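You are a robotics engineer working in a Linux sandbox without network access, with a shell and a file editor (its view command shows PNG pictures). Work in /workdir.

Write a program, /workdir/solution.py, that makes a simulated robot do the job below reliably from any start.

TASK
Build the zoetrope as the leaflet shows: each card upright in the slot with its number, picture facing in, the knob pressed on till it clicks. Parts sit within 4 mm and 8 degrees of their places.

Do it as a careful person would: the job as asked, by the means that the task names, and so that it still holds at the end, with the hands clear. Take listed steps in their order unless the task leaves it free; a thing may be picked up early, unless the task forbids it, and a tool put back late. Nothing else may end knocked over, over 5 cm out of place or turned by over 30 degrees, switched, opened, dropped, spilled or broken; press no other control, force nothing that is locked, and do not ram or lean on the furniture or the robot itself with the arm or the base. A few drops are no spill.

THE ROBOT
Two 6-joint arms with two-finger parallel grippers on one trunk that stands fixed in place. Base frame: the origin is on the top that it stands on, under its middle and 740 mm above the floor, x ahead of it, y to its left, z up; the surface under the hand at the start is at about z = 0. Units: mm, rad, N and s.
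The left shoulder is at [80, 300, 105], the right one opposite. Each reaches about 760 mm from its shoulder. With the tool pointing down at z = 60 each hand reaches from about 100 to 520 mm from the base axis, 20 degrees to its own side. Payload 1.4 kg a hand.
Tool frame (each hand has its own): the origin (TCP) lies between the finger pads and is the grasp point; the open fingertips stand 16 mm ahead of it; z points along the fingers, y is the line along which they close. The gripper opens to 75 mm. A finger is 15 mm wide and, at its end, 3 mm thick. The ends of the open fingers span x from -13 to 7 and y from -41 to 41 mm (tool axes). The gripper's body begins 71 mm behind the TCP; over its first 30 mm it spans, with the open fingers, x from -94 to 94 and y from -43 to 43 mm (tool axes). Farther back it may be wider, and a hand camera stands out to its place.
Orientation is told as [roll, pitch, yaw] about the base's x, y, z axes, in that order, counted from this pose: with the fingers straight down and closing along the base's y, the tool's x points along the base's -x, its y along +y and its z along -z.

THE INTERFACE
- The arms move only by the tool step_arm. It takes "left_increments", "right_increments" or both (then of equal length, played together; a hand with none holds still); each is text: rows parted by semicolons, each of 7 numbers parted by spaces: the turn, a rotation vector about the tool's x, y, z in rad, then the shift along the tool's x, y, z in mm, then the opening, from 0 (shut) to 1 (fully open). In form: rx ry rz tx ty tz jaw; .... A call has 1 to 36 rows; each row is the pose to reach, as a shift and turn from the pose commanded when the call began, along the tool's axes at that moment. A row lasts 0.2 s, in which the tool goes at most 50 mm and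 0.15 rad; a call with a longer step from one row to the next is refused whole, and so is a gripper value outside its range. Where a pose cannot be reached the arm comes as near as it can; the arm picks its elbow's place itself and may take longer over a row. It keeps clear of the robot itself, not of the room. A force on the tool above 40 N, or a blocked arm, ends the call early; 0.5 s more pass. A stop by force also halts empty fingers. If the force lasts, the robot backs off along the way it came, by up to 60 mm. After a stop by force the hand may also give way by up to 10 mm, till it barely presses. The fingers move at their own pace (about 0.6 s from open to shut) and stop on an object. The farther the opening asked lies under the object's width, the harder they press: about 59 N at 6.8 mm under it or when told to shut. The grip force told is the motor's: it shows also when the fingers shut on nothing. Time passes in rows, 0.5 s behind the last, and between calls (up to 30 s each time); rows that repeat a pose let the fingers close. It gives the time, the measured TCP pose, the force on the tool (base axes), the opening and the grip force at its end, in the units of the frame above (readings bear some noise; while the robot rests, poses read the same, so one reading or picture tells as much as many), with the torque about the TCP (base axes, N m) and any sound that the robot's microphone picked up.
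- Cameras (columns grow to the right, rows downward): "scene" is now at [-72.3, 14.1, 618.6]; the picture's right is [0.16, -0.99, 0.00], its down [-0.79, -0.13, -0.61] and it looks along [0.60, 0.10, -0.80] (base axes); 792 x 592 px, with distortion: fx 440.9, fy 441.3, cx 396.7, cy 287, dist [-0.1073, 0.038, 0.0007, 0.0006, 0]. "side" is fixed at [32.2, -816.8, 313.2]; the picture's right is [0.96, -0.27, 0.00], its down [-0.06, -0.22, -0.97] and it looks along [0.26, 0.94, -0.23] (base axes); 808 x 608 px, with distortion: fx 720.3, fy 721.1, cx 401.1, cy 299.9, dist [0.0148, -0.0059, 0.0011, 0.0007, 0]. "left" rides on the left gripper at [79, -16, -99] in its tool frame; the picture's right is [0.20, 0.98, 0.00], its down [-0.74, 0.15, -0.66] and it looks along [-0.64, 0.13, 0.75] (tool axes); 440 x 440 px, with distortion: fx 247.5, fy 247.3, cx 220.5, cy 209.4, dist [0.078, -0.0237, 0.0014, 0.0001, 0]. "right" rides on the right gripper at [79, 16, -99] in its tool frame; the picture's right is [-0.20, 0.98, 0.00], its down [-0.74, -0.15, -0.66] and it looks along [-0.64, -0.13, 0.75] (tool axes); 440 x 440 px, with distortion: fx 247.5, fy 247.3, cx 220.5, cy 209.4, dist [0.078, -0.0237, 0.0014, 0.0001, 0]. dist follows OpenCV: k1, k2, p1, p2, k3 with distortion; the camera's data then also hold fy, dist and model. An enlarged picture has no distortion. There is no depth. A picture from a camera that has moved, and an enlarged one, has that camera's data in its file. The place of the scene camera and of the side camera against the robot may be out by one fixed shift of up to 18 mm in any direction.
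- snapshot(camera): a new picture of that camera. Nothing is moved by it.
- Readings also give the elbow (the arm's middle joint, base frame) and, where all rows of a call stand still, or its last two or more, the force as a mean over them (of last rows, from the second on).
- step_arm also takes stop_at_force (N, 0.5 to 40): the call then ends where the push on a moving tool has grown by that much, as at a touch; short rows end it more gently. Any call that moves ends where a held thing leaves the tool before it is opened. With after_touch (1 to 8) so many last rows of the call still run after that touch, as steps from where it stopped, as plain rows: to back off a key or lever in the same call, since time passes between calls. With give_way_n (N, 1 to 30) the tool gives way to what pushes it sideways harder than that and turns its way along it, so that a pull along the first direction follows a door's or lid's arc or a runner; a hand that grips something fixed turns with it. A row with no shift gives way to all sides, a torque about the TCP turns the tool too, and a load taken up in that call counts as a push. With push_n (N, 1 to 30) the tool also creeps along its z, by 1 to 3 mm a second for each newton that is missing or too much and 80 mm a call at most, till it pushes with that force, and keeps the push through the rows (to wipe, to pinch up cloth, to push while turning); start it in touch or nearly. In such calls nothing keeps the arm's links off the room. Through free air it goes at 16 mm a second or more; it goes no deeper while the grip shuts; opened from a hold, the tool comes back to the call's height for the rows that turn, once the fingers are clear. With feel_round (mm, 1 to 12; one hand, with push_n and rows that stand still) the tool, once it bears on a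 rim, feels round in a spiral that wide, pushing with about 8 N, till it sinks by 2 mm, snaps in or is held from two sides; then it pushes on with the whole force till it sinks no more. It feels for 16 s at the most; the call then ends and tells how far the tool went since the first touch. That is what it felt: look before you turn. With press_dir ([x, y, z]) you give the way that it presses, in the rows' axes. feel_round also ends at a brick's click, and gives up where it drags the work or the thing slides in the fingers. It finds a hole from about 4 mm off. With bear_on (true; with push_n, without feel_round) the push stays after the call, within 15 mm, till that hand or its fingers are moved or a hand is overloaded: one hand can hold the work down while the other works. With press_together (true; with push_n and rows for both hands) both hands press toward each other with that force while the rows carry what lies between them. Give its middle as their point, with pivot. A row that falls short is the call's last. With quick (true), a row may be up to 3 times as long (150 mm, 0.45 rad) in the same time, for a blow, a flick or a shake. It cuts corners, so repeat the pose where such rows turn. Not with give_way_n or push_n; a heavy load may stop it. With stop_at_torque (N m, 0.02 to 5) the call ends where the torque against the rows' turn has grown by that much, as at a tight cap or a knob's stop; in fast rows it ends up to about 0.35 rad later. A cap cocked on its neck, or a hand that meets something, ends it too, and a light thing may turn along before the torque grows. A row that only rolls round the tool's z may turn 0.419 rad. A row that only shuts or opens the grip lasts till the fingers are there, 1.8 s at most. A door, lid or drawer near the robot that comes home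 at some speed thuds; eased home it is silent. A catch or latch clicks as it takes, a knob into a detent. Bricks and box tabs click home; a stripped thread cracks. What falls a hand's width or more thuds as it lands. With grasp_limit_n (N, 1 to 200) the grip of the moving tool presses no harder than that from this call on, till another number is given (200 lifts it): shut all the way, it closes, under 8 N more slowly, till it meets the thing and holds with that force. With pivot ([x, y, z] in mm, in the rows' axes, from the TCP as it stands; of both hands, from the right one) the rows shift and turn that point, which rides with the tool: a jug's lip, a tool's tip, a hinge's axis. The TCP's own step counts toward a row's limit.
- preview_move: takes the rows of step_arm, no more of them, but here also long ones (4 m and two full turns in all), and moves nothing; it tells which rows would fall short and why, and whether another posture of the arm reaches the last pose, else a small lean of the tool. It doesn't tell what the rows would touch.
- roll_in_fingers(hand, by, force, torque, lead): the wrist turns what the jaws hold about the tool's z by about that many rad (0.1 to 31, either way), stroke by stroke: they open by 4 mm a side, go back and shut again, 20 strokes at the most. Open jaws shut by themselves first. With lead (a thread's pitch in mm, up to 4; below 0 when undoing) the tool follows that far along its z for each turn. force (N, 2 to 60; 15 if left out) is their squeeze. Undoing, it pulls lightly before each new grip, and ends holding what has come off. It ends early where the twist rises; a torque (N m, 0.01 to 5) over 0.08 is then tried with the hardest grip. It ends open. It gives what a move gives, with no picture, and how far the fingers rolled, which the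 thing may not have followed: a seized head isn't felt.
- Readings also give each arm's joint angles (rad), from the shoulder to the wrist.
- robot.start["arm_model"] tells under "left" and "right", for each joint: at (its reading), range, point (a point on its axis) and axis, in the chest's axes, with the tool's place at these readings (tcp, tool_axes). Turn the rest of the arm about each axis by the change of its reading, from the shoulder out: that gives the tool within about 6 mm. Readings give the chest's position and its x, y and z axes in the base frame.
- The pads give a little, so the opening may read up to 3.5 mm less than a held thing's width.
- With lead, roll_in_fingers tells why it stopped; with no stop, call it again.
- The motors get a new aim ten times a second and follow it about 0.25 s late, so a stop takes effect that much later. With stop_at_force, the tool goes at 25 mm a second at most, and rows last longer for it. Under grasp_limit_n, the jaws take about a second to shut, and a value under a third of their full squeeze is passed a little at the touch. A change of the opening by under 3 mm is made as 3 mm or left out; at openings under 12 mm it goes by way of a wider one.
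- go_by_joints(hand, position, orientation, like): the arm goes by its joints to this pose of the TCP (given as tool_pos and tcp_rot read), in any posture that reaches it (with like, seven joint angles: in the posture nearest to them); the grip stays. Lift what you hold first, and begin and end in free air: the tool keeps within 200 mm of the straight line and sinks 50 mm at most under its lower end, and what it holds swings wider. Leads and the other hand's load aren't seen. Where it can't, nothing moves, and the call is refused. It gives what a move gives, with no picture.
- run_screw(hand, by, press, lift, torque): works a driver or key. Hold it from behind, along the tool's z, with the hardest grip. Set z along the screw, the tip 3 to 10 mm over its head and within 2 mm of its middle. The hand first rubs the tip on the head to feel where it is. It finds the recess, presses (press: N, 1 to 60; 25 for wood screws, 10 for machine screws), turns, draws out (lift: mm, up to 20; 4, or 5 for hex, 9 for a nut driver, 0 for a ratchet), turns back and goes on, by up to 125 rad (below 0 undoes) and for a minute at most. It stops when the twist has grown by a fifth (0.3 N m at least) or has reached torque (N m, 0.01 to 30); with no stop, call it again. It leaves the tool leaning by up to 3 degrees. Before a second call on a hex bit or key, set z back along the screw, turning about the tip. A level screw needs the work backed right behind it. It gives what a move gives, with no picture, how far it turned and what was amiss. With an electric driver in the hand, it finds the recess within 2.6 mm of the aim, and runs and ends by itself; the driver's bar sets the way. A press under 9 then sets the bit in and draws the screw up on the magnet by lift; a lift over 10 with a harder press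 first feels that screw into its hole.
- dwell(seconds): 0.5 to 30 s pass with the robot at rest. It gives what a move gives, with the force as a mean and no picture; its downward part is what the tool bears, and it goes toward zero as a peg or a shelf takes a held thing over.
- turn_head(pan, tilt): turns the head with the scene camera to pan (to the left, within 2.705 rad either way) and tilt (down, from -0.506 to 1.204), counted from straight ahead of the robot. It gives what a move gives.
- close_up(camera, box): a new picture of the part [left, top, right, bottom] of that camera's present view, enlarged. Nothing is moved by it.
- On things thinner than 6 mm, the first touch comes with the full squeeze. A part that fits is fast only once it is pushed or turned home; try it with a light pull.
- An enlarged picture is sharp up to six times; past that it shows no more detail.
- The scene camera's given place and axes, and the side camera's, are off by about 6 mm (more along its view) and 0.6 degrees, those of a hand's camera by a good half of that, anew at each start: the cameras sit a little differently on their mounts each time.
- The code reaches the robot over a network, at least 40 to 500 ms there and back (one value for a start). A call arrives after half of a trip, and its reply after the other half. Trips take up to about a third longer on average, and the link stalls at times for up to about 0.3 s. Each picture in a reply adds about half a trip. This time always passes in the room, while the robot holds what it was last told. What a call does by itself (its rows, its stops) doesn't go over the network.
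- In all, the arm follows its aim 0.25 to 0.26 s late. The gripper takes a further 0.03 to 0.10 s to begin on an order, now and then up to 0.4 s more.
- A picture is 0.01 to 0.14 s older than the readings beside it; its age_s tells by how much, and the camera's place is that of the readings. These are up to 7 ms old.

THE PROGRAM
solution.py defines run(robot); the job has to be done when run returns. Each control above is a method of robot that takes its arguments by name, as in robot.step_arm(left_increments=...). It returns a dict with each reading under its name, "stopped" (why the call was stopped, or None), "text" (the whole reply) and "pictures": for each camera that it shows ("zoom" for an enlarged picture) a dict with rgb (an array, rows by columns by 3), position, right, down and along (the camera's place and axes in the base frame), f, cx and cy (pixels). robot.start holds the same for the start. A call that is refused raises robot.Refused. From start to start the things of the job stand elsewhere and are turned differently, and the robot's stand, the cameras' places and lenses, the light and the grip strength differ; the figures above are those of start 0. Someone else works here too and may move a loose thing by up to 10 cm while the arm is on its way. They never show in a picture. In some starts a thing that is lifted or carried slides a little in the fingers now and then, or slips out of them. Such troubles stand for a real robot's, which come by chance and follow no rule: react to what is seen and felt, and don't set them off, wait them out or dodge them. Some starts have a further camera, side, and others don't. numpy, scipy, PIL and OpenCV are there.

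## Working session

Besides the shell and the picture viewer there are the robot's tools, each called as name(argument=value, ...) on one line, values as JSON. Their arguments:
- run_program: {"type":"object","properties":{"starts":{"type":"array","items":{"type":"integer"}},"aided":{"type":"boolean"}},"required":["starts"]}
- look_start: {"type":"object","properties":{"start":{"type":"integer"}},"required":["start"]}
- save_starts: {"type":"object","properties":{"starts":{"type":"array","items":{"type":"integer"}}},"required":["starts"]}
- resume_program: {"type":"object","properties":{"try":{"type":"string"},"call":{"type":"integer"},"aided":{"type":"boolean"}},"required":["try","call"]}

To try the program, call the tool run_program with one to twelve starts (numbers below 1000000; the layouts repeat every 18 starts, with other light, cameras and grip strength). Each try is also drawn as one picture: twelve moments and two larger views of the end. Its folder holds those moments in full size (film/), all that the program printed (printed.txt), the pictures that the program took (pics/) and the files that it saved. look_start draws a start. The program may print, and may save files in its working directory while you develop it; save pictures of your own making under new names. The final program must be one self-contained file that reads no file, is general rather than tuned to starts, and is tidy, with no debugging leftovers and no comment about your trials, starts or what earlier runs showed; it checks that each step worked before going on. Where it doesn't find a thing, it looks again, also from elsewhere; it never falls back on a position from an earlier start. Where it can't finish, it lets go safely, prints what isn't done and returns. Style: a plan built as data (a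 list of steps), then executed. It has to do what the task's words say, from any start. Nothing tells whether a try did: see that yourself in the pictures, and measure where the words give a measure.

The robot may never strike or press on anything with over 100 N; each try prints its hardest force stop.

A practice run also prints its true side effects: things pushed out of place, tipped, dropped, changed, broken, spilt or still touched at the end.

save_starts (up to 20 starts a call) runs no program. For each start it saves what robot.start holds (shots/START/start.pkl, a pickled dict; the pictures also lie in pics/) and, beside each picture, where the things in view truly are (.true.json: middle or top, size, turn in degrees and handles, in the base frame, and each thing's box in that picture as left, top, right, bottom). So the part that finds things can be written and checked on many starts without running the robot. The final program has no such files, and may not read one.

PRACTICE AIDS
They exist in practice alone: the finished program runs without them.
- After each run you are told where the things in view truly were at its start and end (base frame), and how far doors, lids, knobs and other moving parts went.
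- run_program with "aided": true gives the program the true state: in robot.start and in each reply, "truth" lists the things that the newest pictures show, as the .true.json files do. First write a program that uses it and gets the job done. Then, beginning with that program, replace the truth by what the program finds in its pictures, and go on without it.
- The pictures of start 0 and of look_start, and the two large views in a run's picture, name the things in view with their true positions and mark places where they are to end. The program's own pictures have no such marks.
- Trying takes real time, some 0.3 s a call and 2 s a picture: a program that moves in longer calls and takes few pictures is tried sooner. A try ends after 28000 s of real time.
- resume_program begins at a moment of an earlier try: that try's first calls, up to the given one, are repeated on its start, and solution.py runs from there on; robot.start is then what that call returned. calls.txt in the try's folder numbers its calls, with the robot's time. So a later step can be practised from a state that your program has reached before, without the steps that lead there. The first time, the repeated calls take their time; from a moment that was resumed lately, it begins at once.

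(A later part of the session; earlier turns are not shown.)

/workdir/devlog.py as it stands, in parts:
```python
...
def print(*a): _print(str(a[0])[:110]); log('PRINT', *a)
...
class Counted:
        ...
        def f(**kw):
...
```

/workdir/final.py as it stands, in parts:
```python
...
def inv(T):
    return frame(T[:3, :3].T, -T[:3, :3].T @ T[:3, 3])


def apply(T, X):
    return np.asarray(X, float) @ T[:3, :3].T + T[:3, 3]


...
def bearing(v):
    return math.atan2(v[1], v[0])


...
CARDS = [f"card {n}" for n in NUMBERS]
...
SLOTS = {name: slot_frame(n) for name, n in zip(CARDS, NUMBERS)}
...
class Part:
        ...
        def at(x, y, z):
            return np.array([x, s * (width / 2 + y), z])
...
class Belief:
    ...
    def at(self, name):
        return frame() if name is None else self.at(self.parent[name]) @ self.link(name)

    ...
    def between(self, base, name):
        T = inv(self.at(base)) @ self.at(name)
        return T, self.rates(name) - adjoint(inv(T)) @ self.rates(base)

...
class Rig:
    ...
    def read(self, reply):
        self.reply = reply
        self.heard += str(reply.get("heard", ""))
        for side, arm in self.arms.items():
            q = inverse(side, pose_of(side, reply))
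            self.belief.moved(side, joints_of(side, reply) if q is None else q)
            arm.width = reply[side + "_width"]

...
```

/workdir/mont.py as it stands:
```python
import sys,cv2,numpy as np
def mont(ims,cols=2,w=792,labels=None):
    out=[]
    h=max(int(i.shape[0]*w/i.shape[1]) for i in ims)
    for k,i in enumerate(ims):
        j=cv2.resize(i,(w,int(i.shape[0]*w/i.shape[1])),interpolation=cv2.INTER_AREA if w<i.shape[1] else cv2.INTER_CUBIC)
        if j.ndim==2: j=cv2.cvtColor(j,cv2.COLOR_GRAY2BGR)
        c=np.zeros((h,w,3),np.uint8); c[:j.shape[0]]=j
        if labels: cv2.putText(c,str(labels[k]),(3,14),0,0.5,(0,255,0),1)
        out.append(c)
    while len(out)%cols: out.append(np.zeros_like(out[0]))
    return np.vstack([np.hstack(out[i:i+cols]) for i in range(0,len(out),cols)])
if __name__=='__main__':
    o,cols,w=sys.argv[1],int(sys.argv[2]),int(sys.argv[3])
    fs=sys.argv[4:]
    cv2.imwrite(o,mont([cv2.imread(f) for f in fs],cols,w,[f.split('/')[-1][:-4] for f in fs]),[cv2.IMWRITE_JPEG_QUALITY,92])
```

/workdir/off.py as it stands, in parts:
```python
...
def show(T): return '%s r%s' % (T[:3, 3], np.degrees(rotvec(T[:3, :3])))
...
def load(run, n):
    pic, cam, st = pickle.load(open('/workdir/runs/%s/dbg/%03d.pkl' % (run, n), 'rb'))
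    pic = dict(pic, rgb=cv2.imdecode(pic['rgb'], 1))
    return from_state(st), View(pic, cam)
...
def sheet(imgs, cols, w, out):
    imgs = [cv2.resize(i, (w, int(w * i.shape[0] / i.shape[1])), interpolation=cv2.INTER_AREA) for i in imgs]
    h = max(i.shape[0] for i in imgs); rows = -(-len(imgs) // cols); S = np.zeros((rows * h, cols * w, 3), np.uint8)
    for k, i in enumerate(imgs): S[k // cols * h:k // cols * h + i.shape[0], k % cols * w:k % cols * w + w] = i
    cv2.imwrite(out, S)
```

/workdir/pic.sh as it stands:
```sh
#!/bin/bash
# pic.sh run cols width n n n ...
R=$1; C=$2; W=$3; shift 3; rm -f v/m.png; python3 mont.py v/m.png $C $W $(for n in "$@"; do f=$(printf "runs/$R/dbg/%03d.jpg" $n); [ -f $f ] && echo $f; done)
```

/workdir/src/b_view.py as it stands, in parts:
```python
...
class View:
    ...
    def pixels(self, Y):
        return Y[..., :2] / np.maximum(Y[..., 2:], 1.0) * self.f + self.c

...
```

```bash
cd /workdir && for d in runs/026* runs/028*; do echo -n "$d: "; awk '/heard: snap/{f=1} f&&/rel (knob|ring|disc)/{printf "%s ", $0}' $d/log.txt | sed 's/  */ /g; s/r\[[^]]*\] [0-9.]*//g' | cut -c1-170; echo; done | grep -v '^$'; grep -n "SAVED 2[01]\|SAVED 19" runs/028_start67/log.txt; awk '/SAVED 20/{f=1} /SAVED 21/{f=0} f' runs/028_start67/log.txt | grep "see .* ring\|rel\|drive" | sed 's/ dq \[[^]]*\]//; s/  */ /g' | cut -c1-110
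```

```text
runs/026_start54: 592 rel knob [ 0.1 0.1 130.8]  596 rel disc [-0.1 -0.1 38.2]  597 rel ring [ 0.4 -0.1 98.3]  598 rel knob [ 0. 0.1 130.9]  
runs/026_start55: 874 rel knob [ -0.1 0.1 131.4]  878 rel disc [-0.1 0.1 38.3]  879 rel ring [-0.1 0.2 98.4]  880 rel knob [ -0. 0. 131.4]  
runs/026_start56: 581 rel knob [ -0. -0. 131.]  585 rel disc [ 0. -0.3 38.2]  586 rel ring [-0.3 -0. 98.4]  587 rel knob [ -0.1 -0. 131.1]  
runs/026_start57: 601 rel knob [ 0.3 0.5 130.6]  605 rel disc [ 0.3 -0.1 38.1]  606 rel ring [ 0.3 0.5 98.2]  607 rel knob [ 0.3 0.5 130.7]  
runs/026_start58: 657 rel knob [ 0. -0.1 130.9]  661 rel disc [-1.6 -2.3 38.3]  662 rel ring [ 0.1 0.1 98.2]  663 rel knob [ -1.3 -1.9 131.2]  
runs/026_start60: 644 rel knob [ -0.1 -0.1 131.8]  648 rel disc [-0.1 -0.1 38.4]  649 rel ring [-0.3 0.3 98.5]  650 rel knob [ -0.1 -0.2 131.6]  
runs/026_start64: 705 rel knob [ 0. 0.2 132.8]  709 rel disc [ 0.2 0.1 38.2]  710 rel ring [-0.2 0.6 98.9]  711 rel knob [ -0. 0.3 132.1]  
runs/026_start65: 792 rel knob [ 0.1 0.2 130.6]  796 rel disc [ 0.2 0.3 38.4]  797 rel ring [ 0.1 0.2 98.5]  798 rel knob [ 0.1 0.2 130.8]  
runs/028_start59: 643 rel knob [ -0.1 -0.6 133.5]  644 rel knob [ -0.1 -0.6 133.5]  648 rel knob [ 0.1 -0.5 133.6]  649 rel knob [ 0. -0.6 133.4]  650 rel knob [ 0. -0.6 133.6]  651 rel kn
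runs/028_start62: 
runs/028_start66: 655 rel knob [ 0. 0. 131.5]  659 rel disc [ 0.6 0. 38.7]  660 rel ring [ 0.4 -0.1 98.5]  661 rel knob [ 0.1 -0. 131.5]  
runs/028_start67: 
runs/028_start68: 630 rel knob [ -0.2 0.3 133.6]  631 rel knob [ -0.2 0.4 131.4]  635 rel disc [-0. 0.1 38.4]  636 rel ring [ 0. 0.8 98.8]  637 rel knob [ 0. 0.5 131.4]  
runs/028_start69: 698 rel knob [ 0.1 0. 133.5]  699 rel knob [ -0.1 0.2 131.1]  703 rel disc [-0.1 -0.3 39.4]  704 rel ring [-0.1 -0.2 98.7]  705 rel knob [ 0. 0. 132.]  
runs/028_start70: 565 rel knob [ 0. 0. 131.3]  570 rel disc [ 0.1 0. 38.2]  571 rel ring [ 0.2 -0.2 98.3]  572 rel knob [ 0. 0. 131.3]  
runs/028_start71: 615 rel knob [ 0.1 -0. 131.2]  619 rel disc [-0. -0.2 38.1]  620 rel ring [ 0.2 0. 98.2]  621 rel knob [ 0.1 -0.1 131.2]  
1277:666 SAVED 19 real 2075 sim 1008 cpu 159
1455:748 SAVED 20 real 2328 sim 1156 cpu 171
1519:775 SAVED 21 real 2394 sim 1193 cpu 174
749 drive right by [-56.9 23.9 2.3] short [ 1.4 1.3 -0.7] F [1.7, -1.2, 1.7] w 75.1 2.3s
750 drive left by [ 93.4 126. -72.9] short [-1.3 -3.3 2. ] F [1.1, -1.7, 2.2] w 40.3 3.3s
751 see left ring score 0.86/0.83 n 297 sur 0.3 step [ 0.9 1.1 -1. ] [ 0. 0.1 -0. ] 0.03s
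752 drive left by [ -0.5 -2.5 -32.7] short [ 0.5 -3.1 1.1] F [-4.0, 1.1, 0.6] w 40.3 2.9s
753 see left ring score 0.87/0.87 n 321 sur 0.1 step [-0.2 -0.2 0.3] [-0. 0. -0.1] 0.02s
754 drive left by [ 0.3 -3.3 1.4] short [-4. -0.9 -2.6] F [2.3, 0.4, 0.8] w 40.3 4.0s
755 see left ring score 0.87/0.84 n 305 sur 6.1 step [-0.4 -0.9 -0. ] [ 0. 0. -0.1] 0.03s
756 drive left by [-4.4 -1.6 -2.6] short [-0.6 -2.3 0.8] F [3.6, 0.3, -0.2] w 40.3 2.0s
757 see left ring score 0.88/0.88 n 325 sur 3.6 step [-0.2 -0.6 0.2] [-0.1 -0. -0.1] 0.03s
758 drive left by [-0.8 -2.8 1. ] short [-1.6 -2.4 -0.7] F [-0.4, 0.6, -1.2] w 40.3 1.0s
759 see left ring score 0.86/0.83 n 318 sur 0.3 step [ 0. 0.1 -0. ] [-0. 0. -0.1] 0.03s
761 drive left by [ 0.1 0.3 30. ] short [-4.6 -1.8 -1.7] F [-0.3, -1.4, -3.2] w 24.9 4.2s
762 see left ring score 0.90/0.88 n 291 sur 7.6 step [2.1 2. 0.1] [ 0. -0. -0.1] 0.03s
763 drive left by [ -80.5 -189.4 130.8] short [ 0.1 -1.1 0.5] F [1.9, -3.5, 1.4] w 24.9 5.9s
764 see right ring score 0.86/0.80 n 305 sur 0.3 step [-0.9 -0.4 -1. ] [ 0.2 0.1 -0.4] 0.03s
765 see scene ring score 0.77/0.70 n 216 sur 0.9 step [-0.3 0.5 0.6] [-0. 0. 0.1] 0.04s
765 rel ring [ -0.7 0.9 158.7] r[-0.2 0. -0. ] 0.39
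766 drive left by [ 0.5 -1.4 -20.9] short [-0.2 -0.5 -0.6] F [-0.9, 2.4, -3.2] w 24.9 3.3s
767 see right ring score 0.88/0.73 n 158 sur 0.8 step [-0.6 -0.8 0.6] [-0.1 0. 0.1] 0.03s
768 see scene ring score 0.74/0.70 n 218 sur 1.1 step [-0.6 0.4 0.8] [-0. -0. 0.] 0.05s
768 rel ring [ 0.1 0.4 138.7] r[-0.3 -0.1 0. ] 0.33
769 drive left by [ -0.2 -0.8 -13.9] short [-0.7 -0.1 0.9] F [3.6, -5.7, 2.4] w 24.9 4.9s
770 see right ring score 0.87/0.76 n 164 sur 1.5 step [-0.9 -1. -0.1] [-0.1 0. -0.1] 0.03s
771 see scene ring score 0.79/0.77 n 212 sur 1.2 step [-0.7 0.2 0.9] [-0. -0.1 -0.1] 0.05s
771 rel ring [ 0.3 -0.1 123.6] r[0. 0.1 0. ] 0.32
772 drive left by [ -0.5 -0.3 -22.1] short [-0.3 0.3 -1.7] F [2.8, -4.6, 2.2] w 24.9 6.6s
774 drive left by [ 0.3 0.5 30. ] short [ 0.1 1.7 -0.2] F [-3.1, 3.9, -3.2] w 38.0 2.0s
775 see right ring score 0.79/0.77 n 337 sur 18.5 step [ 0.1 -1.1 2.1] [-2.3 -0.5 -0.2] 0.03s
775 rel ring [ 0.3 -0.3 100.3] r[-1.9 -0.4 -0. ] 0.32
```

```bash
cd /workdir && awk '$1>=744 && $1<=748' runs/028_start67/log.txt | grep "skew\|SKEW" | tail -12 | sed 's/  */ /g' | cut -c1-80; python3 - <<'E'
exec(open('/workdir/off.py').read())
s,v=load('028_start67',775)
for n in CARDS: print(n, round(math.degrees(bearing((inv(s.at('stand'))@s.at(n))[:3,3]))), show(inv(SLOTS[n])@s.belief.place[n]))
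E
awk '$1>=667 && $1<=669' runs/028_start67/log.txt | grep "skew\|SKEW" | sed 's/  */ /g' | cut -c1-80;  ./pic.sh 028_start67 3 480 764 770 775
```

```text
748 skew card 1 0.16 [-0.1 0.2 0.1] r[ 0. -0.8 0.4]
748 skew card 2 0.11 [-0. -0. -0.1] r[0.2 0.6 0.3]
748 skew card 3 0.10 [ 0.2 -0.1 -0. ] r[ 0.2 -0.1 1. ]
748 skew card 4 0.08 [-0.1 -0.1 0.1] r[-0.1 0.3 0.7]
748 skew card 12 0.16 [-0. 0.5 0.3] r[ 0.2 -0. -0.4]
card 1 134 [-0.   0.2  0. ] r[ 0.  -0.7  0.4]
card 2 104 [-0.  -0.1 -0.1] r[0.1 0.6 0.2]
card 3 74 [ 0.2 -0.2 -0. ] r[ 0.2 -0.1  1. ]
card 4 44 [-0.  -0.2  0.1] r[-0.1  0.3  0.6]
card 5 13 [ 0.  -0.4 -0. ] r[0.  0.2 0. ]
card 6 -17 [ 0.5 -0.6  0.1] r[0.1 0.4 1.6]
card 7 -47 [ 0.1 -0.2 -0. ] r[ 0.   0.6 -0.1]
card 8 -76 [-0.2  0.3  0.3] r[-0.1  0.1 -0.5]
card 9 -106 [0.1 0.  0.2] r[-0.3  0.1 -0.2]
card 10 -136 [-0.   0.2  0.3] r[-0.3 -0.  -0. ]
card 11 -166 [-0.2  0.8  0.8] r[ 0.8 -0.9  1.9]
card 12 164 [-0.   0.5  0.2] r[ 0.2  0.  -0.4]
669 skew card 1 0.14 [-0.3 -0.1 0.4] r[ 0. -0.1 0.9]
669 skew card 3 0.13 [0. 0.1 0.3] r[ 0.3 -0.2 -0.6]
669 skew card 4 0.17 [ 0.3 -0.3 0.5] r[0.1 0. 1.1]
669 skew card 5 0.12 [ 0. -0.4 -0. ] r[0. 0.1 0. ]
669 skew card 6 0.24 [ 0.5 -0.6 0.1] r[0.1 0.4 1.6]
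669 skew card 7 0.13 [ 0.1 -0.2 -0. ] r[ 0. 0.6 -0.1]
669 skew card 8 0.12 [-0.2 0.3 0.3] r[-0.1 0.1 -0.5]
669 skew card 9 0.08 [0.1 0. 0.2] r[-0.2 0.2 -0.2]
669 skew card 10 0.13 [-0. 0.2 0.2] r[-0.2 0. -0. ]
669 skew card 11 0.32 [-0.2 0.8 0.8] r[ 0.8 -0.8 1.9]
669 skew card 12 0.15 [ 0. -0.3 0.3] r[-0.3 0.7 -0.2]
```

View /workdir/v/m.png

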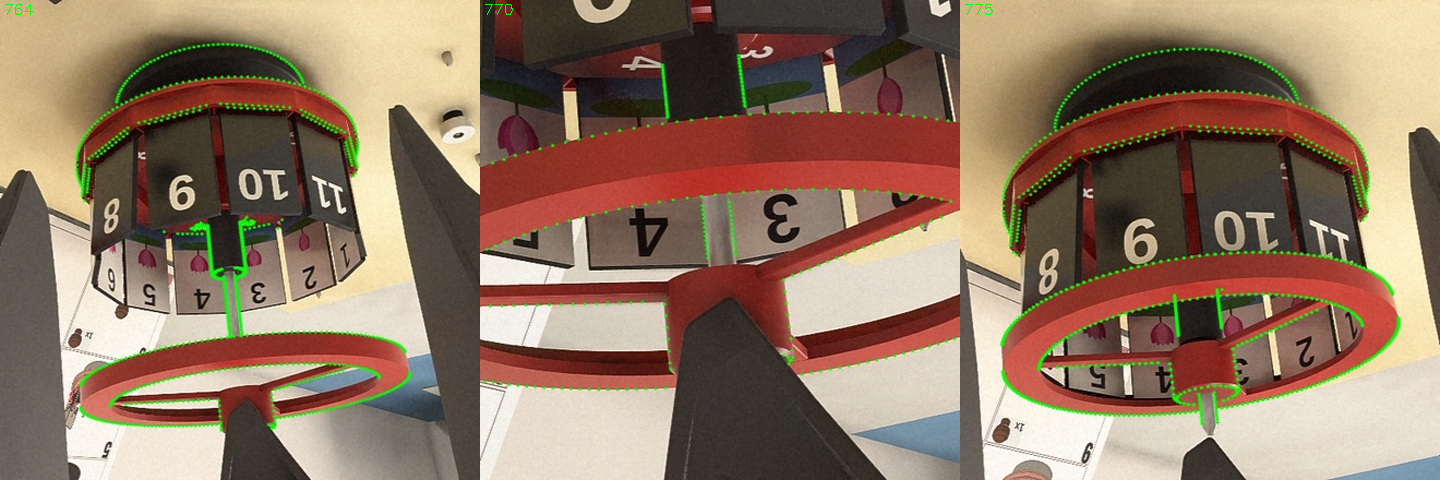

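```bash
cd /workdir && cat src/h_plan.py
```

```text
# ---------------------------------------------------------------- choosing grasps

LEANS = np.radians([-30, -20, -10, 0, 10, 15, 20, 25, 30, 35, 40, 45, 55, 60, 65, 75, 90, 105, 120])
ROUND = [spun(k * math.pi / 12) for k in range(24)]
BACK = frame(None, -40 * EZ)


@dataclass
class Grasp:
    name: str
    side: str
    tool: np.ndarray            # the hand's frame in the part's
    goal: np.ndarray = None     # where the part is taken to
    cost: float = 0.0
    turned_over: bool = False
    presses: bool = False       # the fingers are shut and only bear on the part

    @property
    def width(self):
        if self.name in CARDS:
            return round(np.abs(self.tool[:2, 1]) @ (CARD_THICK, CARD_WIDTH), 1)
        return STEM if self.name == "knob" and self.tool[2, 2] > 0.7 else PARTS[self.name].width

    @property
    def by_edges(self):
        return self.name in CARDS and self.width > 20

    @property
    def opening(self):
        return 0.0 if self.presses else self.width + (9 if self.by_edges else 15)


def cheapest(grasps):
    return min((grasp for grasp in grasps if grasp.cost < math.inf), key=lambda grasp: grasp.cost, default=None)


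def grip_frame(height, lean):
    R = tool_axes(0, lean)
    return frame(R, EZ * height - R @ PAD)


def plain_grasps(name, side):
    """The grasps by which a part can be built in, each with its turn about the part's axis and its lean."""
    for lean, turn in product(LEANS, ROUND[6::12] if name in CARDS else ROUND):
        yield Grasp(name, side, turn @ grip_frame(PARTS[name].grip, lean), cost=2 * lean ** 2), turn, lean


def stem_grasps(side):
    """Grasps of the knob that leave its head free for the other hand."""
    return [Grasp("knob", side, turn @ grip_frame(3, math.pi + lean), cost=2 * lean ** 2) for turn, lean in product(ROUND, LEANS[:10])]


def card_grasps(name, side, pose):
    """Grasps of a fallen card. Those of its lower end cost less, since they leave its top free for the other hand."""
    for turn, angle, (height, way) in product(ROUND[6::12], np.radians(range(-90, 91, 15)), ((13, math.pi), (49, 0))):
        yield Grasp(name, side, turn @ grip_frame(height, way + angle), cost=height / 8)
    s = math.copysign(1, pose[2, 0])
    slope = math.atan2(s * pose[2, 1], s * pose[2, 0])
    rolls = {round(share * slope, 1) for share in (0, 0.5, 1) if abs(share * slope) < 0.7}
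    for turn, lean, roll, height in product(ROUND[::12], np.radians(range(-72, 73, 12)), rolls, range(7, 56, 8)):
        tool = spun(roll) @ frame(rot(EY * s * math.pi / 2), EZ * height) @ turn @ grip_frame(0, lean)
        reach = CARD_THICK / 2 + CARD_WIDTH / 2 * abs(math.sin(roll)) + apply(grip_frame(0, lean), FINGERTIP)[:, 2].min()
        cost = 3 + 8 * lean ** 2 + 5 * roll ** 2 + abs(height - 15) / 10 + 3 * (height > 25)
        yield Grasp(name, side, frame(None, -s * reach * spun(roll)[:3, 0]) @ tool, cost=cost)


def upper_points(name, pose):
    """Some points on the upper face of a part."""
    if name in CARDS:
        return block([math.copysign(CARD_THICK / 2, pose[2, 0])], (-10, 0, 10), (8, 20, 31, 42, 54))
    cloud = PARTS[name].shape.cloud
    top = cloud[cloud @ pose[2, :3] > (cloud @ pose[2, :3]).max() - 0.7]
    return (0.85 * top + 0.15 * top.mean(0))[::1 + len(top) // 16]


def presses_on(name, side, pose, points):
    """Ways to bear with the fingertips on some points of a part."""
    shape = PARTS[name].shape
    for turn, (lean, aside) in product(ROUND[::2], ((0, 0), (0.3, 0), (0.6, 0), (-0.3, 0), (-0.6, 0), (0, 0.5), (0, -0.5))):
        R = turn[:3, :3] @ rot(EX * aside) @ tool_axes(0, lean)
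        tip = min(FINGERTIP @ R.T, key=lambda corner: corner[2]) if lean else R @ FINGERTIP.mean(0)
        for point in points:
            cost = 5 * (lean ** 2 + aside ** 2) + abs(point[1]) / 6 + abs(point[2] - shape.middle[2]) / 15
            yield Grasp(name, side, inv(pose) @ frame(R, apply(pose, point) - tip), cost=cost, presses=True)


def turned_away(grasp, goal):
    """How far (0..1) a card at a goal hides its picture from the other hand, whose camera guides it."""
    shown = goal[:3, 0] @ unit(goal[:3, 3] - FOOT[other(grasp.side)])
    return np.clip(1 - 3 * shown, 0, 1) if grasp.name in CARDS else 0.0


def free_length(name, tool):
    """How far over a held part's foot the spindle may reach without meeting the hand."""
    heights = np.arange(0, 150, 2.0)
    X = apply(inv(tool), np.outer(heights, EZ))
    return heights[np.min([solid.distance(X) for solid in hand_shape(PARTS[name].width).solids], 0) < 6].min(initial=150)


class Planner(Finder):
    """Chooses hands, grasps and places to put things."""

    def __init__(self, robot):
        super().__init__(robot)
        self.failed_grasps = []

    def slot(self, name):
        return self.at("disc") @ SLOTS[name]

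    def spindle_over(self, point):
        """How far the spindle reaches over a point; nothing unless the point is on its axis."""
        x, y, z = apply(inv(self.at("stand")), point)
        return max(SPINDLE_TIP - z, 0.0) if math.hypot(x, y) < 12 else 0.0

    def strain(self, side, T, width, cloud):
        """How awkward a pose is for a hand; infinite where it can't be taken."""
        q = self.belief.joints_for(side, T)
        if joint_margin(q) < 0.05 or q[2] < 0.6:
            return math.inf
        bodies = self.arm_bodies(side, q, width)[:4]
        rooms = (gap(bodies, cloud, 20) - 1, self.own_room(side, q, width) / 4, self.headroom(bodies[1:]) / 3 - 2)
        if min(rooms) <= 0 or self.headroom(bodies[:1]) < -1.2:
            return math.inf
        posture = 0.15 / joint_margin(q) + 0.3 / (q[2] - 0.5) + 0.6 * q[4] ** 2 + 0.3 * q[5] ** 2
        return posture + sum(3 / room for room in rooms) + 0.5 * max(0.7 - self.headroom(bodies[:1], 5), 0)

    def rater(self, but=()):
        """A function for the strain of a grasp with its part at a pose and on the way down to it; it remembers its answers."""
        cloud, known = self.obstacles(("board", *but)), {}

        def rate(grasp, pose, rise):
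            T = pose @ grasp.tool
            key = (grasp.side, rise, (T[:3].round(2) + 0.0).tobytes())
            if key not in known:
                known[key] = self.strain(grasp.side, raised(T, rise), grasp.opening, cloud)
                if known[key] < math.inf:
                    known[key] += self.strain(grasp.side, T, grasp.opening, cloud)
            return known[key]
        return rate

    def cost_to_take(self, grasp, pose, rate):
        T = pose @ grasp.tool
        if T[2, 2] > -0.6:
            return math.inf
        failed = [F for side, F in self.failed_grasps if side == grasp.side and math.dist(T[:3, 3], F[:3, 3]) < 40]
        return grasp.cost + rate(grasp, pose, 40) + 25 * T[2, 1] ** 2 * (not grasp.presses) + sum(2 + 3 * (stride(T, F) < 60) for F in failed)

    def best_goal(self, grasp, goals, rate):
        """The cost of the easiest of a held part's allowed end poses, and that pose."""
        spindle = self.spindle_over(goals[0][:3, 3])
        if spindle and grasp.name == "knob" and grasp.tool[2, 2] > -0.55:
            return math.inf, goals[0]       # too slanted to press with
        drop = max(4.0, spindle - free_length(grasp.name, grasp.tool)) if spindle else 0.0
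        rise = round(spindle - drop + 20) if spindle else 35
        costs = [rate(grasp, raised(goal, drop), rise) + drop / 15 + 6 * turned_away(grasp, goal) for goal in goals]
        return min(costs), goals[np.argmin(costs)]

    def choose(self, name, goals, start=None, rate=None):
        """The best grasp by which a part gets to one of the goals, or None. A held part has only its present grasp."""
        rate, grasps, ends = rate or self.rater([name]), [], {}
        if self.holder(name):
            grasp = Grasp(name, self.holder(name), inv(self.belief.place[name]))
            grasp.cost, grasp.goal = self.best_goal(grasp, goals, rate)
            return cheapest([grasp])
        start = self.at(name) if start is None else start
        for side, over in product(self.empty_hands(), {False, PARTS[name].reversible}):
            for grasp, turn, lean in plain_grasps(name, side):
                cost = self.cost_to_take(grasp, start @ other_way_up(name) if over else start, rate)
                if cost < math.inf:
                    key = (side, lean) if len(goals) == len(ROUND) else len(ends)
                    if key not in ends:
                        onward, goal = self.best_goal(grasp, goals, rate)
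                        ends[key] = (onward, goal @ turn)
                    grasps.append(replace(grasp, cost=cost + ends[key][0], goal=ends[key][1] @ inv(turn), turned_over=over))
        return cheapest(grasps)

    def choose_any(self, name):
        """The best grasp of a fallen card or an upturned knob, to be handed on."""
        rate, pose, grasps = self.rater([name]), self.at(name), []
        for side in self.empty_hands():
            grasps += card_grasps(name, side, pose) if name in CARDS else stem_grasps(side) * (name == "knob")
        return cheapest(replace(grasp, cost=self.cost_to_take(grasp, pose, rate), goal=raised(pose, 60)) for grasp in grasps)

    def choose_drag(self, name):
        """How to draw a part more into the open with the fingertips, or None."""
        pose, rate = self.at(name), self.rater([name])
        corners = apply(pose, np.vstack([solid.corners for solid in PARTS[name].shape.solids]))
        cloud = np.vstack([self.obstacles([name, "board"]), *(rod(a, b, r - 10, 9) for a, b, r in TRUNK)])
        shadow, ground = Solid([(x, y, z) for x, y, _ in corners for z in (-999, 999)]), corners[:, 2].min()
        cloud = cloud[(shadow.distance(cloud) < 130) & (cloud[:, 2] > ground + 3)]
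        low = cloud[cloud[:, 2] < ground + 14]

        def room(shift):
            way = [shadow.distance(low - share * shift).min(initial=2) for share in np.linspace(0, 1, 12)]
            return (shadow.distance(cloud - shift) - 0.3 * (cloud[:, 2] - ground)).min(initial=25) + 3 * (min(way) - way[0])

        presses = (grasp for side in self.empty_hands() for grasp in presses_on(name, side, pose, upper_points(name, pose)))
        presses = sorted((replace(grasp, cost=self.cost_to_take(grasp, pose, rate)) for grasp in presses), key=lambda grasp: grasp.cost)
        shifts = np.vstack([circle(far, 0, 24) for far in (25, 45, 65)])
        for shift in sorted(shifts, key=lambda shift: norm(shift) / 20 - room(shift))[:16]:
            way = [frame(None, share * shift) @ pose for share in (0.25, 0.5, 0.75, 1)]
            grasp = cheapest(replace(g, cost=g.cost + max(rate(g, T, 0) for T in way), goal=way[-1]) for g in presses[:40])
            if grasp and grasp.cost < 30:
                return grasp
        return None

    def turnings(self, name):
        """For each way that the disc may be turned: a card's slot (as a list of goals), the card's pose, and the rater of grasps."""
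        now, cases = self.belief.place["disc"], []
        for turn in ROUND:
            self.belief.place["disc"] = now @ turn
            cases.append(([self.slot(name)], self.at(name), self.rater([name])))
        self.belief.place["disc"] = now
        return cases

    def meeting(self, name, cases):
        """How the other hand takes a held part to bring it to a goal in one of the cases; the grasp's goal is where the hands meet."""
        giver, rate = self.holder(name), self.rater([name])
        given, taker = Grasp(name, giver, inv(self.belief.place[name])), other(giver)
        fingers, takes, options = points_of((given.tool, shape) for shape in (hand_shape(given.opening), self.arms[giver].camera)), [], []
        for take, _, _ in plain_grasps(name, taker):
            apart = gap([(take.tool, hand_shape(take.opening)), (take.tool, self.arms[taker].camera)], fingers)
            if apart > 8:
                takes.append(replace(take, cost=min(self.best_goal(take, goals, onward)[0] for goals, _, onward in cases) + 30 / apart))
        takes = sorted(takes, key=lambda take: take.cost)[:12]
        for point in block((230, 320), (-160, 0, 160), (170, 260)):
            risk = point[2] / 100 + 3 * (math.dist(point[:2], self.at("stand")[:2, 3]) < 150)
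            for swing, lean, roll in product((-0.5, 0, 0.5), (0, 0.5, 1, 1.5), (-1.6, -0.8, 0, 0.8, 1.6)):
                pose = frame(tool_axes(bearing(point - FOOT[giver]) + swing, lean) @ rot(EZ * roll), point) @ inv(given.tool)
                options += [replace(take, cost=take.cost + risk + rate(given, pose, 0) + rate(take, pose, 0), goal=pose)
                            for take in takes if joint_margin(self.belief.joints_for(taker, pose @ take.tool @ BACK)) > 0.15]
        for take in sorted((take for take in options if take.cost < math.inf), key=lambda take: take.cost):
            first, second = (self.arm_bodies(g.side, self.belief.joints_for(g.side, take.goal @ g.tool)) for g in (given, take))
            if min(gap(first[2:], points_of(second)), gap(second[2:], points_of(first))) > 35:
                return take
        return None

    def free_spots(self, name):
        """Some level places with room about them, in easy reach of one hand and if it can be of both."""
        radius, X = PARTS[name].shape.radius, apply(self.at("board"), block(range(-240, 160, 20), range(-400, 401, 20), [0]))
        uneven = self.floor(X, radius + 15) != self.floor(X, -radius - 15)
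        room = cKDTree(self.obstacles([name, "board"])[:, :2]).query(X[:, :2])[0] - radius
        reach = {side: np.linalg.norm((X - foot)[:, :2], axis=1) for side, foot in FOOT.items()}
        near, far = reach.get(self.holder(name), np.minimum(*reach.values())), np.maximum(*reach.values())
        cost = 0.6 * np.abs(near - 290) + 0.4 * (far - 420).clip(0) + (230 - X[:, 0]).clip(0) + 300 * uneven - np.minimum(room, 90)
        spots = []
        for k in np.argsort(cost):
            if len(spots) < 4 and room[k] > 20 and all(math.dist(X[k], spot) > 90 for spot in spots):
                spots.append(X[k])
        return spots

    def lying_at(self, name, spot, R=np.eye(3)):
        """The poses of a part that lies at a spot in an attitude, turned any way."""
        return [self.lay(name, turn[:3, :3] @ R, spot, spot + 1000 * EZ) for turn in ROUND]

    def detour(self, name, goals):
        """A grasp that takes a part to a free spot, upright if it can be, from where it can be taken to a goal."""
        spots = self.free_spots(name)
        for spot in spots:
            grasp = self.choose(name, self.lying_at(name, spot))
            if grasp and self.choose(name, goals, grasp.goal):
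                return grasp
        for spot in spots:
            grasps = filter(None, (self.choose(name, [T]) for T in self.lying_at(name, spot, self.at(name)[:3, :3])[::2]))
            options = [(grasp.cost + onward.cost, grasp) for grasp in grasps for onward in [self.choose(name, goals, grasp.goal)] if onward]
            if options:
                return min(options, key=lambda option: option[0])[1]
        return None

    def watch_from(self, side, point, busy):
        """Puts a hand where its camera sees a point from beside the other hand, and is clear of its `busy` poses."""
        worker = other(side)
        postures = [q for q in (self.belief.joints_for(worker, T) for T in busy) if q is not None]
        postures += [(a + b) / 2 for a, b in zip(postures, postures[1:])]
        arm = points_of(body for q in (None, *postures) for body in self.arm_bodies(worker, q))
        cloud, mount = self.obstacles(["board"]), self.belief.place[side + " camera"]
        own_view = bearing(point - apply(busy[-1], self.belief.place[worker + " camera"][:3, 3]))

        def cost(T):
            strain, sight = self.strain(side, T, FULL_OPENING, cloud), point - apply(T, mount[:3, 3])
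            if strain == math.inf or not 0.95 < unit(sight) @ (T @ mount)[:3, 2]:
                return math.inf
            apart = gap(self.arm_bodies(side, self.belief.joints_for(side, T))[:4], arm, 100)
            angle = abs(wrap(bearing(sight) - own_view, math.pi))
            return strain / 2 + (100 / max(apart, 1)) ** 2 + 2 * (angle - 1.15) ** 2 + norm(sight) / 200 - 2 * unit(sight)[2]

        best = min((T for _, T in self.viewpoints([side], point, (-0.6, -0.3, 0, 0.3, 0.6), (0.35, 0.55), (290, 350, 420))), key=cost)
        if cost(best) > 14:
            self.park(side)
        elif cost(self.at(side)) > cost(best) + 0.8 or math.dist(self.at(side + " camera")[:3, 3], point) < 260:
            self.travel(side, best, FULL_OPENING)
```

```bash
cd /workdir && python3 - <<'E'
exec(open('/workdir/off.py').read())
ims=[]
for run,n in (('028_start59',615),('028_start59',657),('028_start68',631),('028_start69',699)):
    s,v=load(run,n); M=s.belief.between(v.camera+' camera','knob')[0]
    uv=v.pixels(apply(M,np.array([[0,0,-3.]])))[0]; r=int(v.f[0]/M[2,3]*32)
    im=cv2.getRectSubPix(v.rgb[...,::-1].copy(),(2*r,2*r),tuple(map(float,uv))); ims.append(cv2.resize(im,(360,360),interpolation=cv2.INTER_CUBIC))
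sheet(ims,4,360,'/workdir/v/m.png')
E
cat src/f_rig.py; grep -n "cloud" src/b_view.py; sed -n '/def cloud/,/^$/p' src/b_view.py
```

```text
# ---------------------------------------------------------------- moving

NOTHING = np.zeros((0, 3))
PARKED = {side: frame(tool_axes(1.35 * s, 0.6), (134, 630 * s, 240)) for side, s in SIDES.items()}
# The fixed parts of the robot as rods (end, end, radius): the mast, its foot, and each arm's plate and base.
TRUNK = [((36, 0, 0), (-154, 0, 450), 40), ((-2, 0, 0), (-2, 0, 15), 56),
         *(((60, 225 * s, 27), (60, 375 * s, 27), 42) for s in (-1, 1)), *(((60, 300 * s, 20), (60, 300 * s, 100), 55) for s in (-1, 1))]
SPARE_ROOM = 4.0


class Trouble(Exception):
    """Something did not go as it should."""


def joint_margin(q):
    return -1.0 if q is None else float(min((q - Q_LOW).min(), (Q_HIGH - q).min()))


def stride(A, B):
    """The length of a move in mm, a turn counting by its arc at 330 mm."""
    step = inv(A) @ B
    return max(norm(step[:3, 3]), 330 * norm(rotvec(step[:3, :3])))


def paced(side, path, pace):
    """A joint path cut into rows of at most `pace` mm, with a gentle start and end."""
    poses = [forward(side, q) for q in path]
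    way = np.cumsum([0] + [stride(A, B) / pace + 1e-6 for A, B in zip(poses, poses[1:])])
    speeds = np.ones(math.ceil(way[-1]) + 1)
    speeds[[0, -1]] = 0.5
    return np.array([np.interp(np.cumsum(speeds) / speeds.sum() * way[-1], way, joint) for joint in np.transpose(path)]).T


def drawn_back(side, q, level, back):
    """A posture like q, with the hand at least at a height and nearer to the shoulder."""
    T = forward(side, q)
    T = raised(T, max(0, level - T[2, 3]))
    for pull in range(back, 400, 30):
        new = inverse(side, frame(None, -pull * rot(EZ * q[0])[:, 0]) @ T)
        if new is not None:
            return np.clip(new, Q_LOW + 0.03, Q_HIGH - 0.03)
    return q


def points_of(bodies):
    return np.vstack([NOTHING] + [apply(T, shape.cloud) for T, shape in bodies])


def gap(bodies, cloud, least=40.0):
    for T, shape in bodies:
        X = cloud - apply(T, shape.middle)
        X = apply(inv(T), cloud[dots(X, X) < (shape.radius + max(least, 0)) ** 2])
        if len(X):
            least = min(least, *(solid.distance(X).min() for solid in shape.solids))
    return least


class Arm:
    """One arm's last orders and readings, and what its joints lag by."""

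    def __init__(self, side):
        self.side, self.camera, self.held, self.held_width = side, camera_shape(side), None, 0.0
        self.aim, self.in_step, self.jaw, self.width = None, False, FULL_OPENING, FULL_OPENING
        self.sag, self.friction = np.zeros(6), np.array([1.5, 3.5, 3.5, 9, 7, 8]) / 1000

    def row(self, T):
        step = inv(self.aim) @ T
        return " ".join(f"{v:.5f}" for v in (*rotvec(step[:3, :3]), *step[:3, 3], self.jaw / FULL_OPENING))


class Rig:
    """The robot's arms and cameras, tied to the belief."""

    def __init__(self, robot):
        self.robot, self.belief, self.lenses, self.heard = robot, Belief(), {}, ""
        self.arms, self.spare_room = {side: Arm(side) for side in SIDES}, SPARE_ROOM
        self.at = self.belief.at
        for camera in CAMERAS:
            picture = robot.start["pictures"].get(camera) or robot.snapshot(camera=camera)["pictures"][camera]
            self.lenses[camera] = (*lens_of(picture), np.array(picture["rgb"].shape[1::-1]))
            if camera in SIDES:
                pose = pose_of(camera, robot.start)
                self.belief.put_arm(camera, inverse(camera, pose), inv(pose) @ camera_frame(picture))
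                self.arms[camera].aim = pose
            else:
                self.belief.put("mast", None, frame(), doubt_of(0, 9))
                self.belief.put("head", "mast", camera_frame(picture))
                self.belief.put("scene camera", "head", frame(), doubt_of(0.012, (5, 5, 8)))
        self.read(robot.start)

    def read(self, reply):
        self.reply = reply
        self.heard += str(reply.get("heard", ""))
        for side, arm in self.arms.items():
            q = inverse(side, pose_of(side, reply))
            self.belief.moved(side, joints_of(side, reply) if q is None else q)
            arm.width = reply[side + "_width"]

    def holder(self, name):
        return next((side for side, arm in self.arms.items() if arm.held == name), None)

    def empty_hands(self):
        return [side for side, arm in self.arms.items() if not arm.held]

    # Room

    def arm_bodies(self, side, q=None, width=None):
        """Hand, camera, wrist, forearm, upper arm and base, as (frame, shape)."""
        belief, arm = self.belief, self.arms[side]
        *points, T = links(side, (belief.joints[side] if q is None else q) + belief.offsets[side])
        foot = belief.place[side + " foot"] @ frame(None, -FOOT[side])
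        hand = foot @ T @ belief.place[side + " wrist"] @ belief.place[side]
        limbs = [(foot @ pointing(a, b), shape) for a, b, shape in zip(points, points[1:], LINKS)]
        fingers = hand_shape(round(arm.width if width is None else width, 1))
        return [(hand, fingers), (hand, arm.camera), *limbs[::-1], (frame(None, FOOT[side] * (1, 1, 0)), ARM_BASE)]

    def things(self, but=()):
        return [(self.at(name), shape) for name, shape in self.belief.shape.items() if name not in but]

    def obstacles(self, but=()):
        return points_of(self.things(but))

    def floor(self, X, margin=0.0):
        if "board" not in self.belief.shape:
            return np.zeros(np.shape(X)[:-1])
        board = self.at("board")
        over = (np.abs(apply(inv(board), X)[..., :2]) < BOARD_HALF + margin).all(-1)
        return board[2, 3] - BOARD_THICK * ~over

    def headroom(self, bodies, margin=1.5):
        X = points_of(bodies)
        return float((X[:, 2] - self.floor(X, margin)).min())

    def own_room(self, side, q, width, shift=0.0):
        """How much nearer the robot would let a hand come to its own body."""
        shoulder, elbow, wrist, cross, T = links(side, q)
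        balls = hand_balls(side, round(width))
        X = np.vstack([apply(T, balls[:, :3]), cross, np.linspace(wrist, elbow, 8)[:3]])[:, None] + shift
        starts, ends, radii = map(np.array, zip(*TRUNK, (shoulder, elbow, 46), (FOOT[other(side)], FOOT[other(side)] + UPPER * EZ, 85)))
        along = np.clip(dots(X - starts, ends - starts) / dots(ends - starts, ends - starts), 0, 1)[..., None]
        apart = (np.linalg.norm(X - starts - along * (ends - starts), axis=-1) - radii).min(1)
        return float((apart - (*balls[:, 3], 51, 43, 36, 36)).min()) - self.spare_room

    def room(self, side, q, cloud, width, shy_of=NOTHING):
        """The clearance of an arm and its load in a posture; it keeps twice as far from the points that it is shy of."""
        bodies, held = self.arm_bodies(side, q, width)[:4], self.arms[side].held
        if held:
            bodies.append((bodies[0][0] @ self.belief.place[held], self.belief.shape[held]))
        return min(gap(bodies, cloud), gap(bodies, shy_of, 80) / 2, self.headroom(bodies), 2 * self.own_room(side, q, width))

    # Moving

    def take_aim(self, side, rise=0.0):
        """Orders a pose outright, since rows count from the last order, which is unknown at first and after a stop."""
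        q = self.belief.joints[side]
        T = forward(side, drawn_back(side, q, forward(side, q)[2, 3] + rise, 0))
        angles = Rotation.from_matrix(T[:3, :3] @ DOWN).as_euler("xyz")
        self.read(self.robot.go_by_joints(hand=side, position=T[:3, 3].tolist(), orientation=angles.tolist()))
        self.arms[side].aim, self.arms[side].in_step = T, True

    def ease_off(self, side):
        """Takes a hand a little away from the robot's body, if it is as near to it as it may come."""
        arm, q = self.arms[side], self.belief.joints[side]
        if self.own_room(side, q, arm.width) < 5:
            shift = max(circle(8, 6), key=lambda shift: self.own_room(side, q, arm.width, shift))
            self.send(side, [frame(None, shift) @ arm.aim] * 2)

    def drive(self, side, path, pace=34.0, jaw=None, free=True, rest=None, press=0.0, start=None):
        """Follows a joint path, making up for the joints' friction, lateness and load; at its end it may press down (N)."""
        arm, way, poses = self.arms[side], np.zeros(6), []
        arm.jaw = arm.jaw if jaw is None or arm.held else jaw
        start = self.belief.joints[side] if start is None else start
        rows = paced(side, [start, *path], pace)
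        rest = (3 if pace > 10 else 1) if rest is None else rest
        rows = np.vstack([start, rows] + [rows[-1]] * (rest + 1))
        weight = PARTS[arm.held].weight if arm.held else 0.0
        for before, q, after in zip(rows, rows[1:], rows[2:]):
            way = np.clip(way + (q - before) / 0.0008, -1, 1)
            load = give(side, q, PAD, EZ * (weight - press * (q == before).all()))
            aim = q + arm.sag + arm.friction * way + LATENESS * (after - before) / 2 + load
            poses.append(forward(side, np.clip(aim, Q_LOW, Q_HIGH)))
        self.send(side, poses)
        if free and self.reply[side + "_ft_force"][2] < 6:
            miss = np.clip(rows[-1] - self.belief.joints[side], -0.008, 0.008) * (np.abs(way) == 1)
            arm.sag += 0.3 * miss
            arm.friction = np.clip(arm.friction + 0.12 * miss * way, 0, 0.03)

    def send(self, side, poses, **options):
        arm, rows = self.arms[side], []
        for A, B in zip([arm.aim, *poses], poses):
            n = math.ceil(stride(A, B) / 48 + 1e-6)
            rows += [blend(A, B, (k + 1) / n) for k in range(n)]
        while rows:
            call, rows = rows[:36], rows[36:]
            self.read(self.robot.step_arm(**{side + "_increments": "; ".join(map(arm.row, call))}, **options))
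            arm.aim = call[-1]
            if self.reply["stopped"] or "out of reach" in self.reply["text"]:
                arm.aim, arm.in_step = pose_of(side, self.reply), False
                raise Trouble(f"the {side} arm stopped: {self.reply['stopped'] or 'out of reach'}")

    def grip(self, side, jaw, **options):
        arm = self.arms[side]
        arm.jaw = jaw
        self.send(side, [arm.aim] * 2, **options)

    def line(self, side, *goals, **options):
        """Takes the hand along straight lines through true poses."""
        poses, path = (self.at(side), *goals), []
        for A, B in zip(poses, poses[1:]):
            n = math.ceil(stride(A, B) / 8 + 0.01)
            path += [self.belief.joints_for(side, blend(A, B, (k + 1) / n)) for k in range(n)]
        if min(map(joint_margin, path)) < -0.05:
            raise Trouble(f"the {side} arm can't reach")
        self.drive(side, path, **options)

    def route(self, side, goal, jaw):
        """The shortest of some joint paths, rising ever higher, that keeps clear of everything."""
        start, arm = self.belief.joints[side], self.arms[side]
        about = (self.obstacles([arm.held]), arm.width if jaw is None or arm.held else jaw, points_of(self.arm_bodies(other(side))))
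        ends = [(forward(side, q)[:3, 3], self.room(side, q, *about)) for q in (start, goal)]

        def clear(q, margin):
            p = forward(side, q)[:3, 3]
            return self.room(side, q, *about) > min(margin, *(room - 3 + margin * math.dist(p, end) / 200 for end, room in ends))

        top = max(end[2] for end, _ in ends)
        detours = sorted(product((0, 40, 90, 150, 220), (0, 70, 150)), key=sum)
        for margin, (rise, back) in product((25, 12), [(-1000, 0), *detours, *product((-60, -130), (0, -60))]):
            stops = [start, drawn_back(side, start, top + rise, back), drawn_back(side, goal, top + rise, back), goal]
            path = [q for a, b in zip(stops, stops[1:]) for q in np.linspace(a, b, math.ceil(norm(b - a) / 0.05) + 1)[1:]]
            if all(clear(q, margin) for q in path[2::4] + path):
                return path + [goal]
        return None

    def travel(self, side, T, jaw=None, **options):
        goal = self.belief.joints_for(side, T)
        if joint_margin(goal) < -0.1:
            raise Trouble(f"the {side} arm can't reach")
        goal = np.clip(goal, Q_LOW + 0.02, Q_HIGH - 0.02)
        crowded = not self.arms[other(side)].held and gap(self.arm_bodies(side, goal), points_of(self.arm_bodies(other(side)))) < 35
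        path = not crowded and self.route(side, goal, jaw)
        if not path and T is not PARKED[side]:
            self.park(other(side))
            path = self.route(side, goal, jaw)
        if not path:
            raise Trouble(f"the {side} arm has no clear way")
        self.drive(side, path, jaw=jaw, **options)

    def travel_to_best(self, poses, cost):
        """Takes an open hand to the cheapest of some (hand, pose). Gives that hand."""
        costs = [cost(*pose) for pose in poses]
        if min(costs, default=math.inf) == math.inf:
            raise Trouble("there is no room for a hand to look from")
        side, T = poses[np.argmin(costs)]
        self.travel(side, T, FULL_OPENING)
        return side

    def park(self, side, **options):
        if stride(PARKED[side], self.at(side)) > 40:
            self.travel(side, PARKED[side], **options)
107:    def cloud(self):
114:        return (self.cloud.min(0) + self.cloud.max(0)) / 2
118:        return float(np.linalg.norm(self.cloud - self.middle, axis=1).max())
    def cloud(self):
        """Points that stand for the part in clearances and in framing pictures."""
        points = np.vstack([solid.corners for solid in self.solids] + [self.rows[:, :3]])
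        return points[np.unique(np.floor(points / 4), axis=0, return_index=True)[1]]
```

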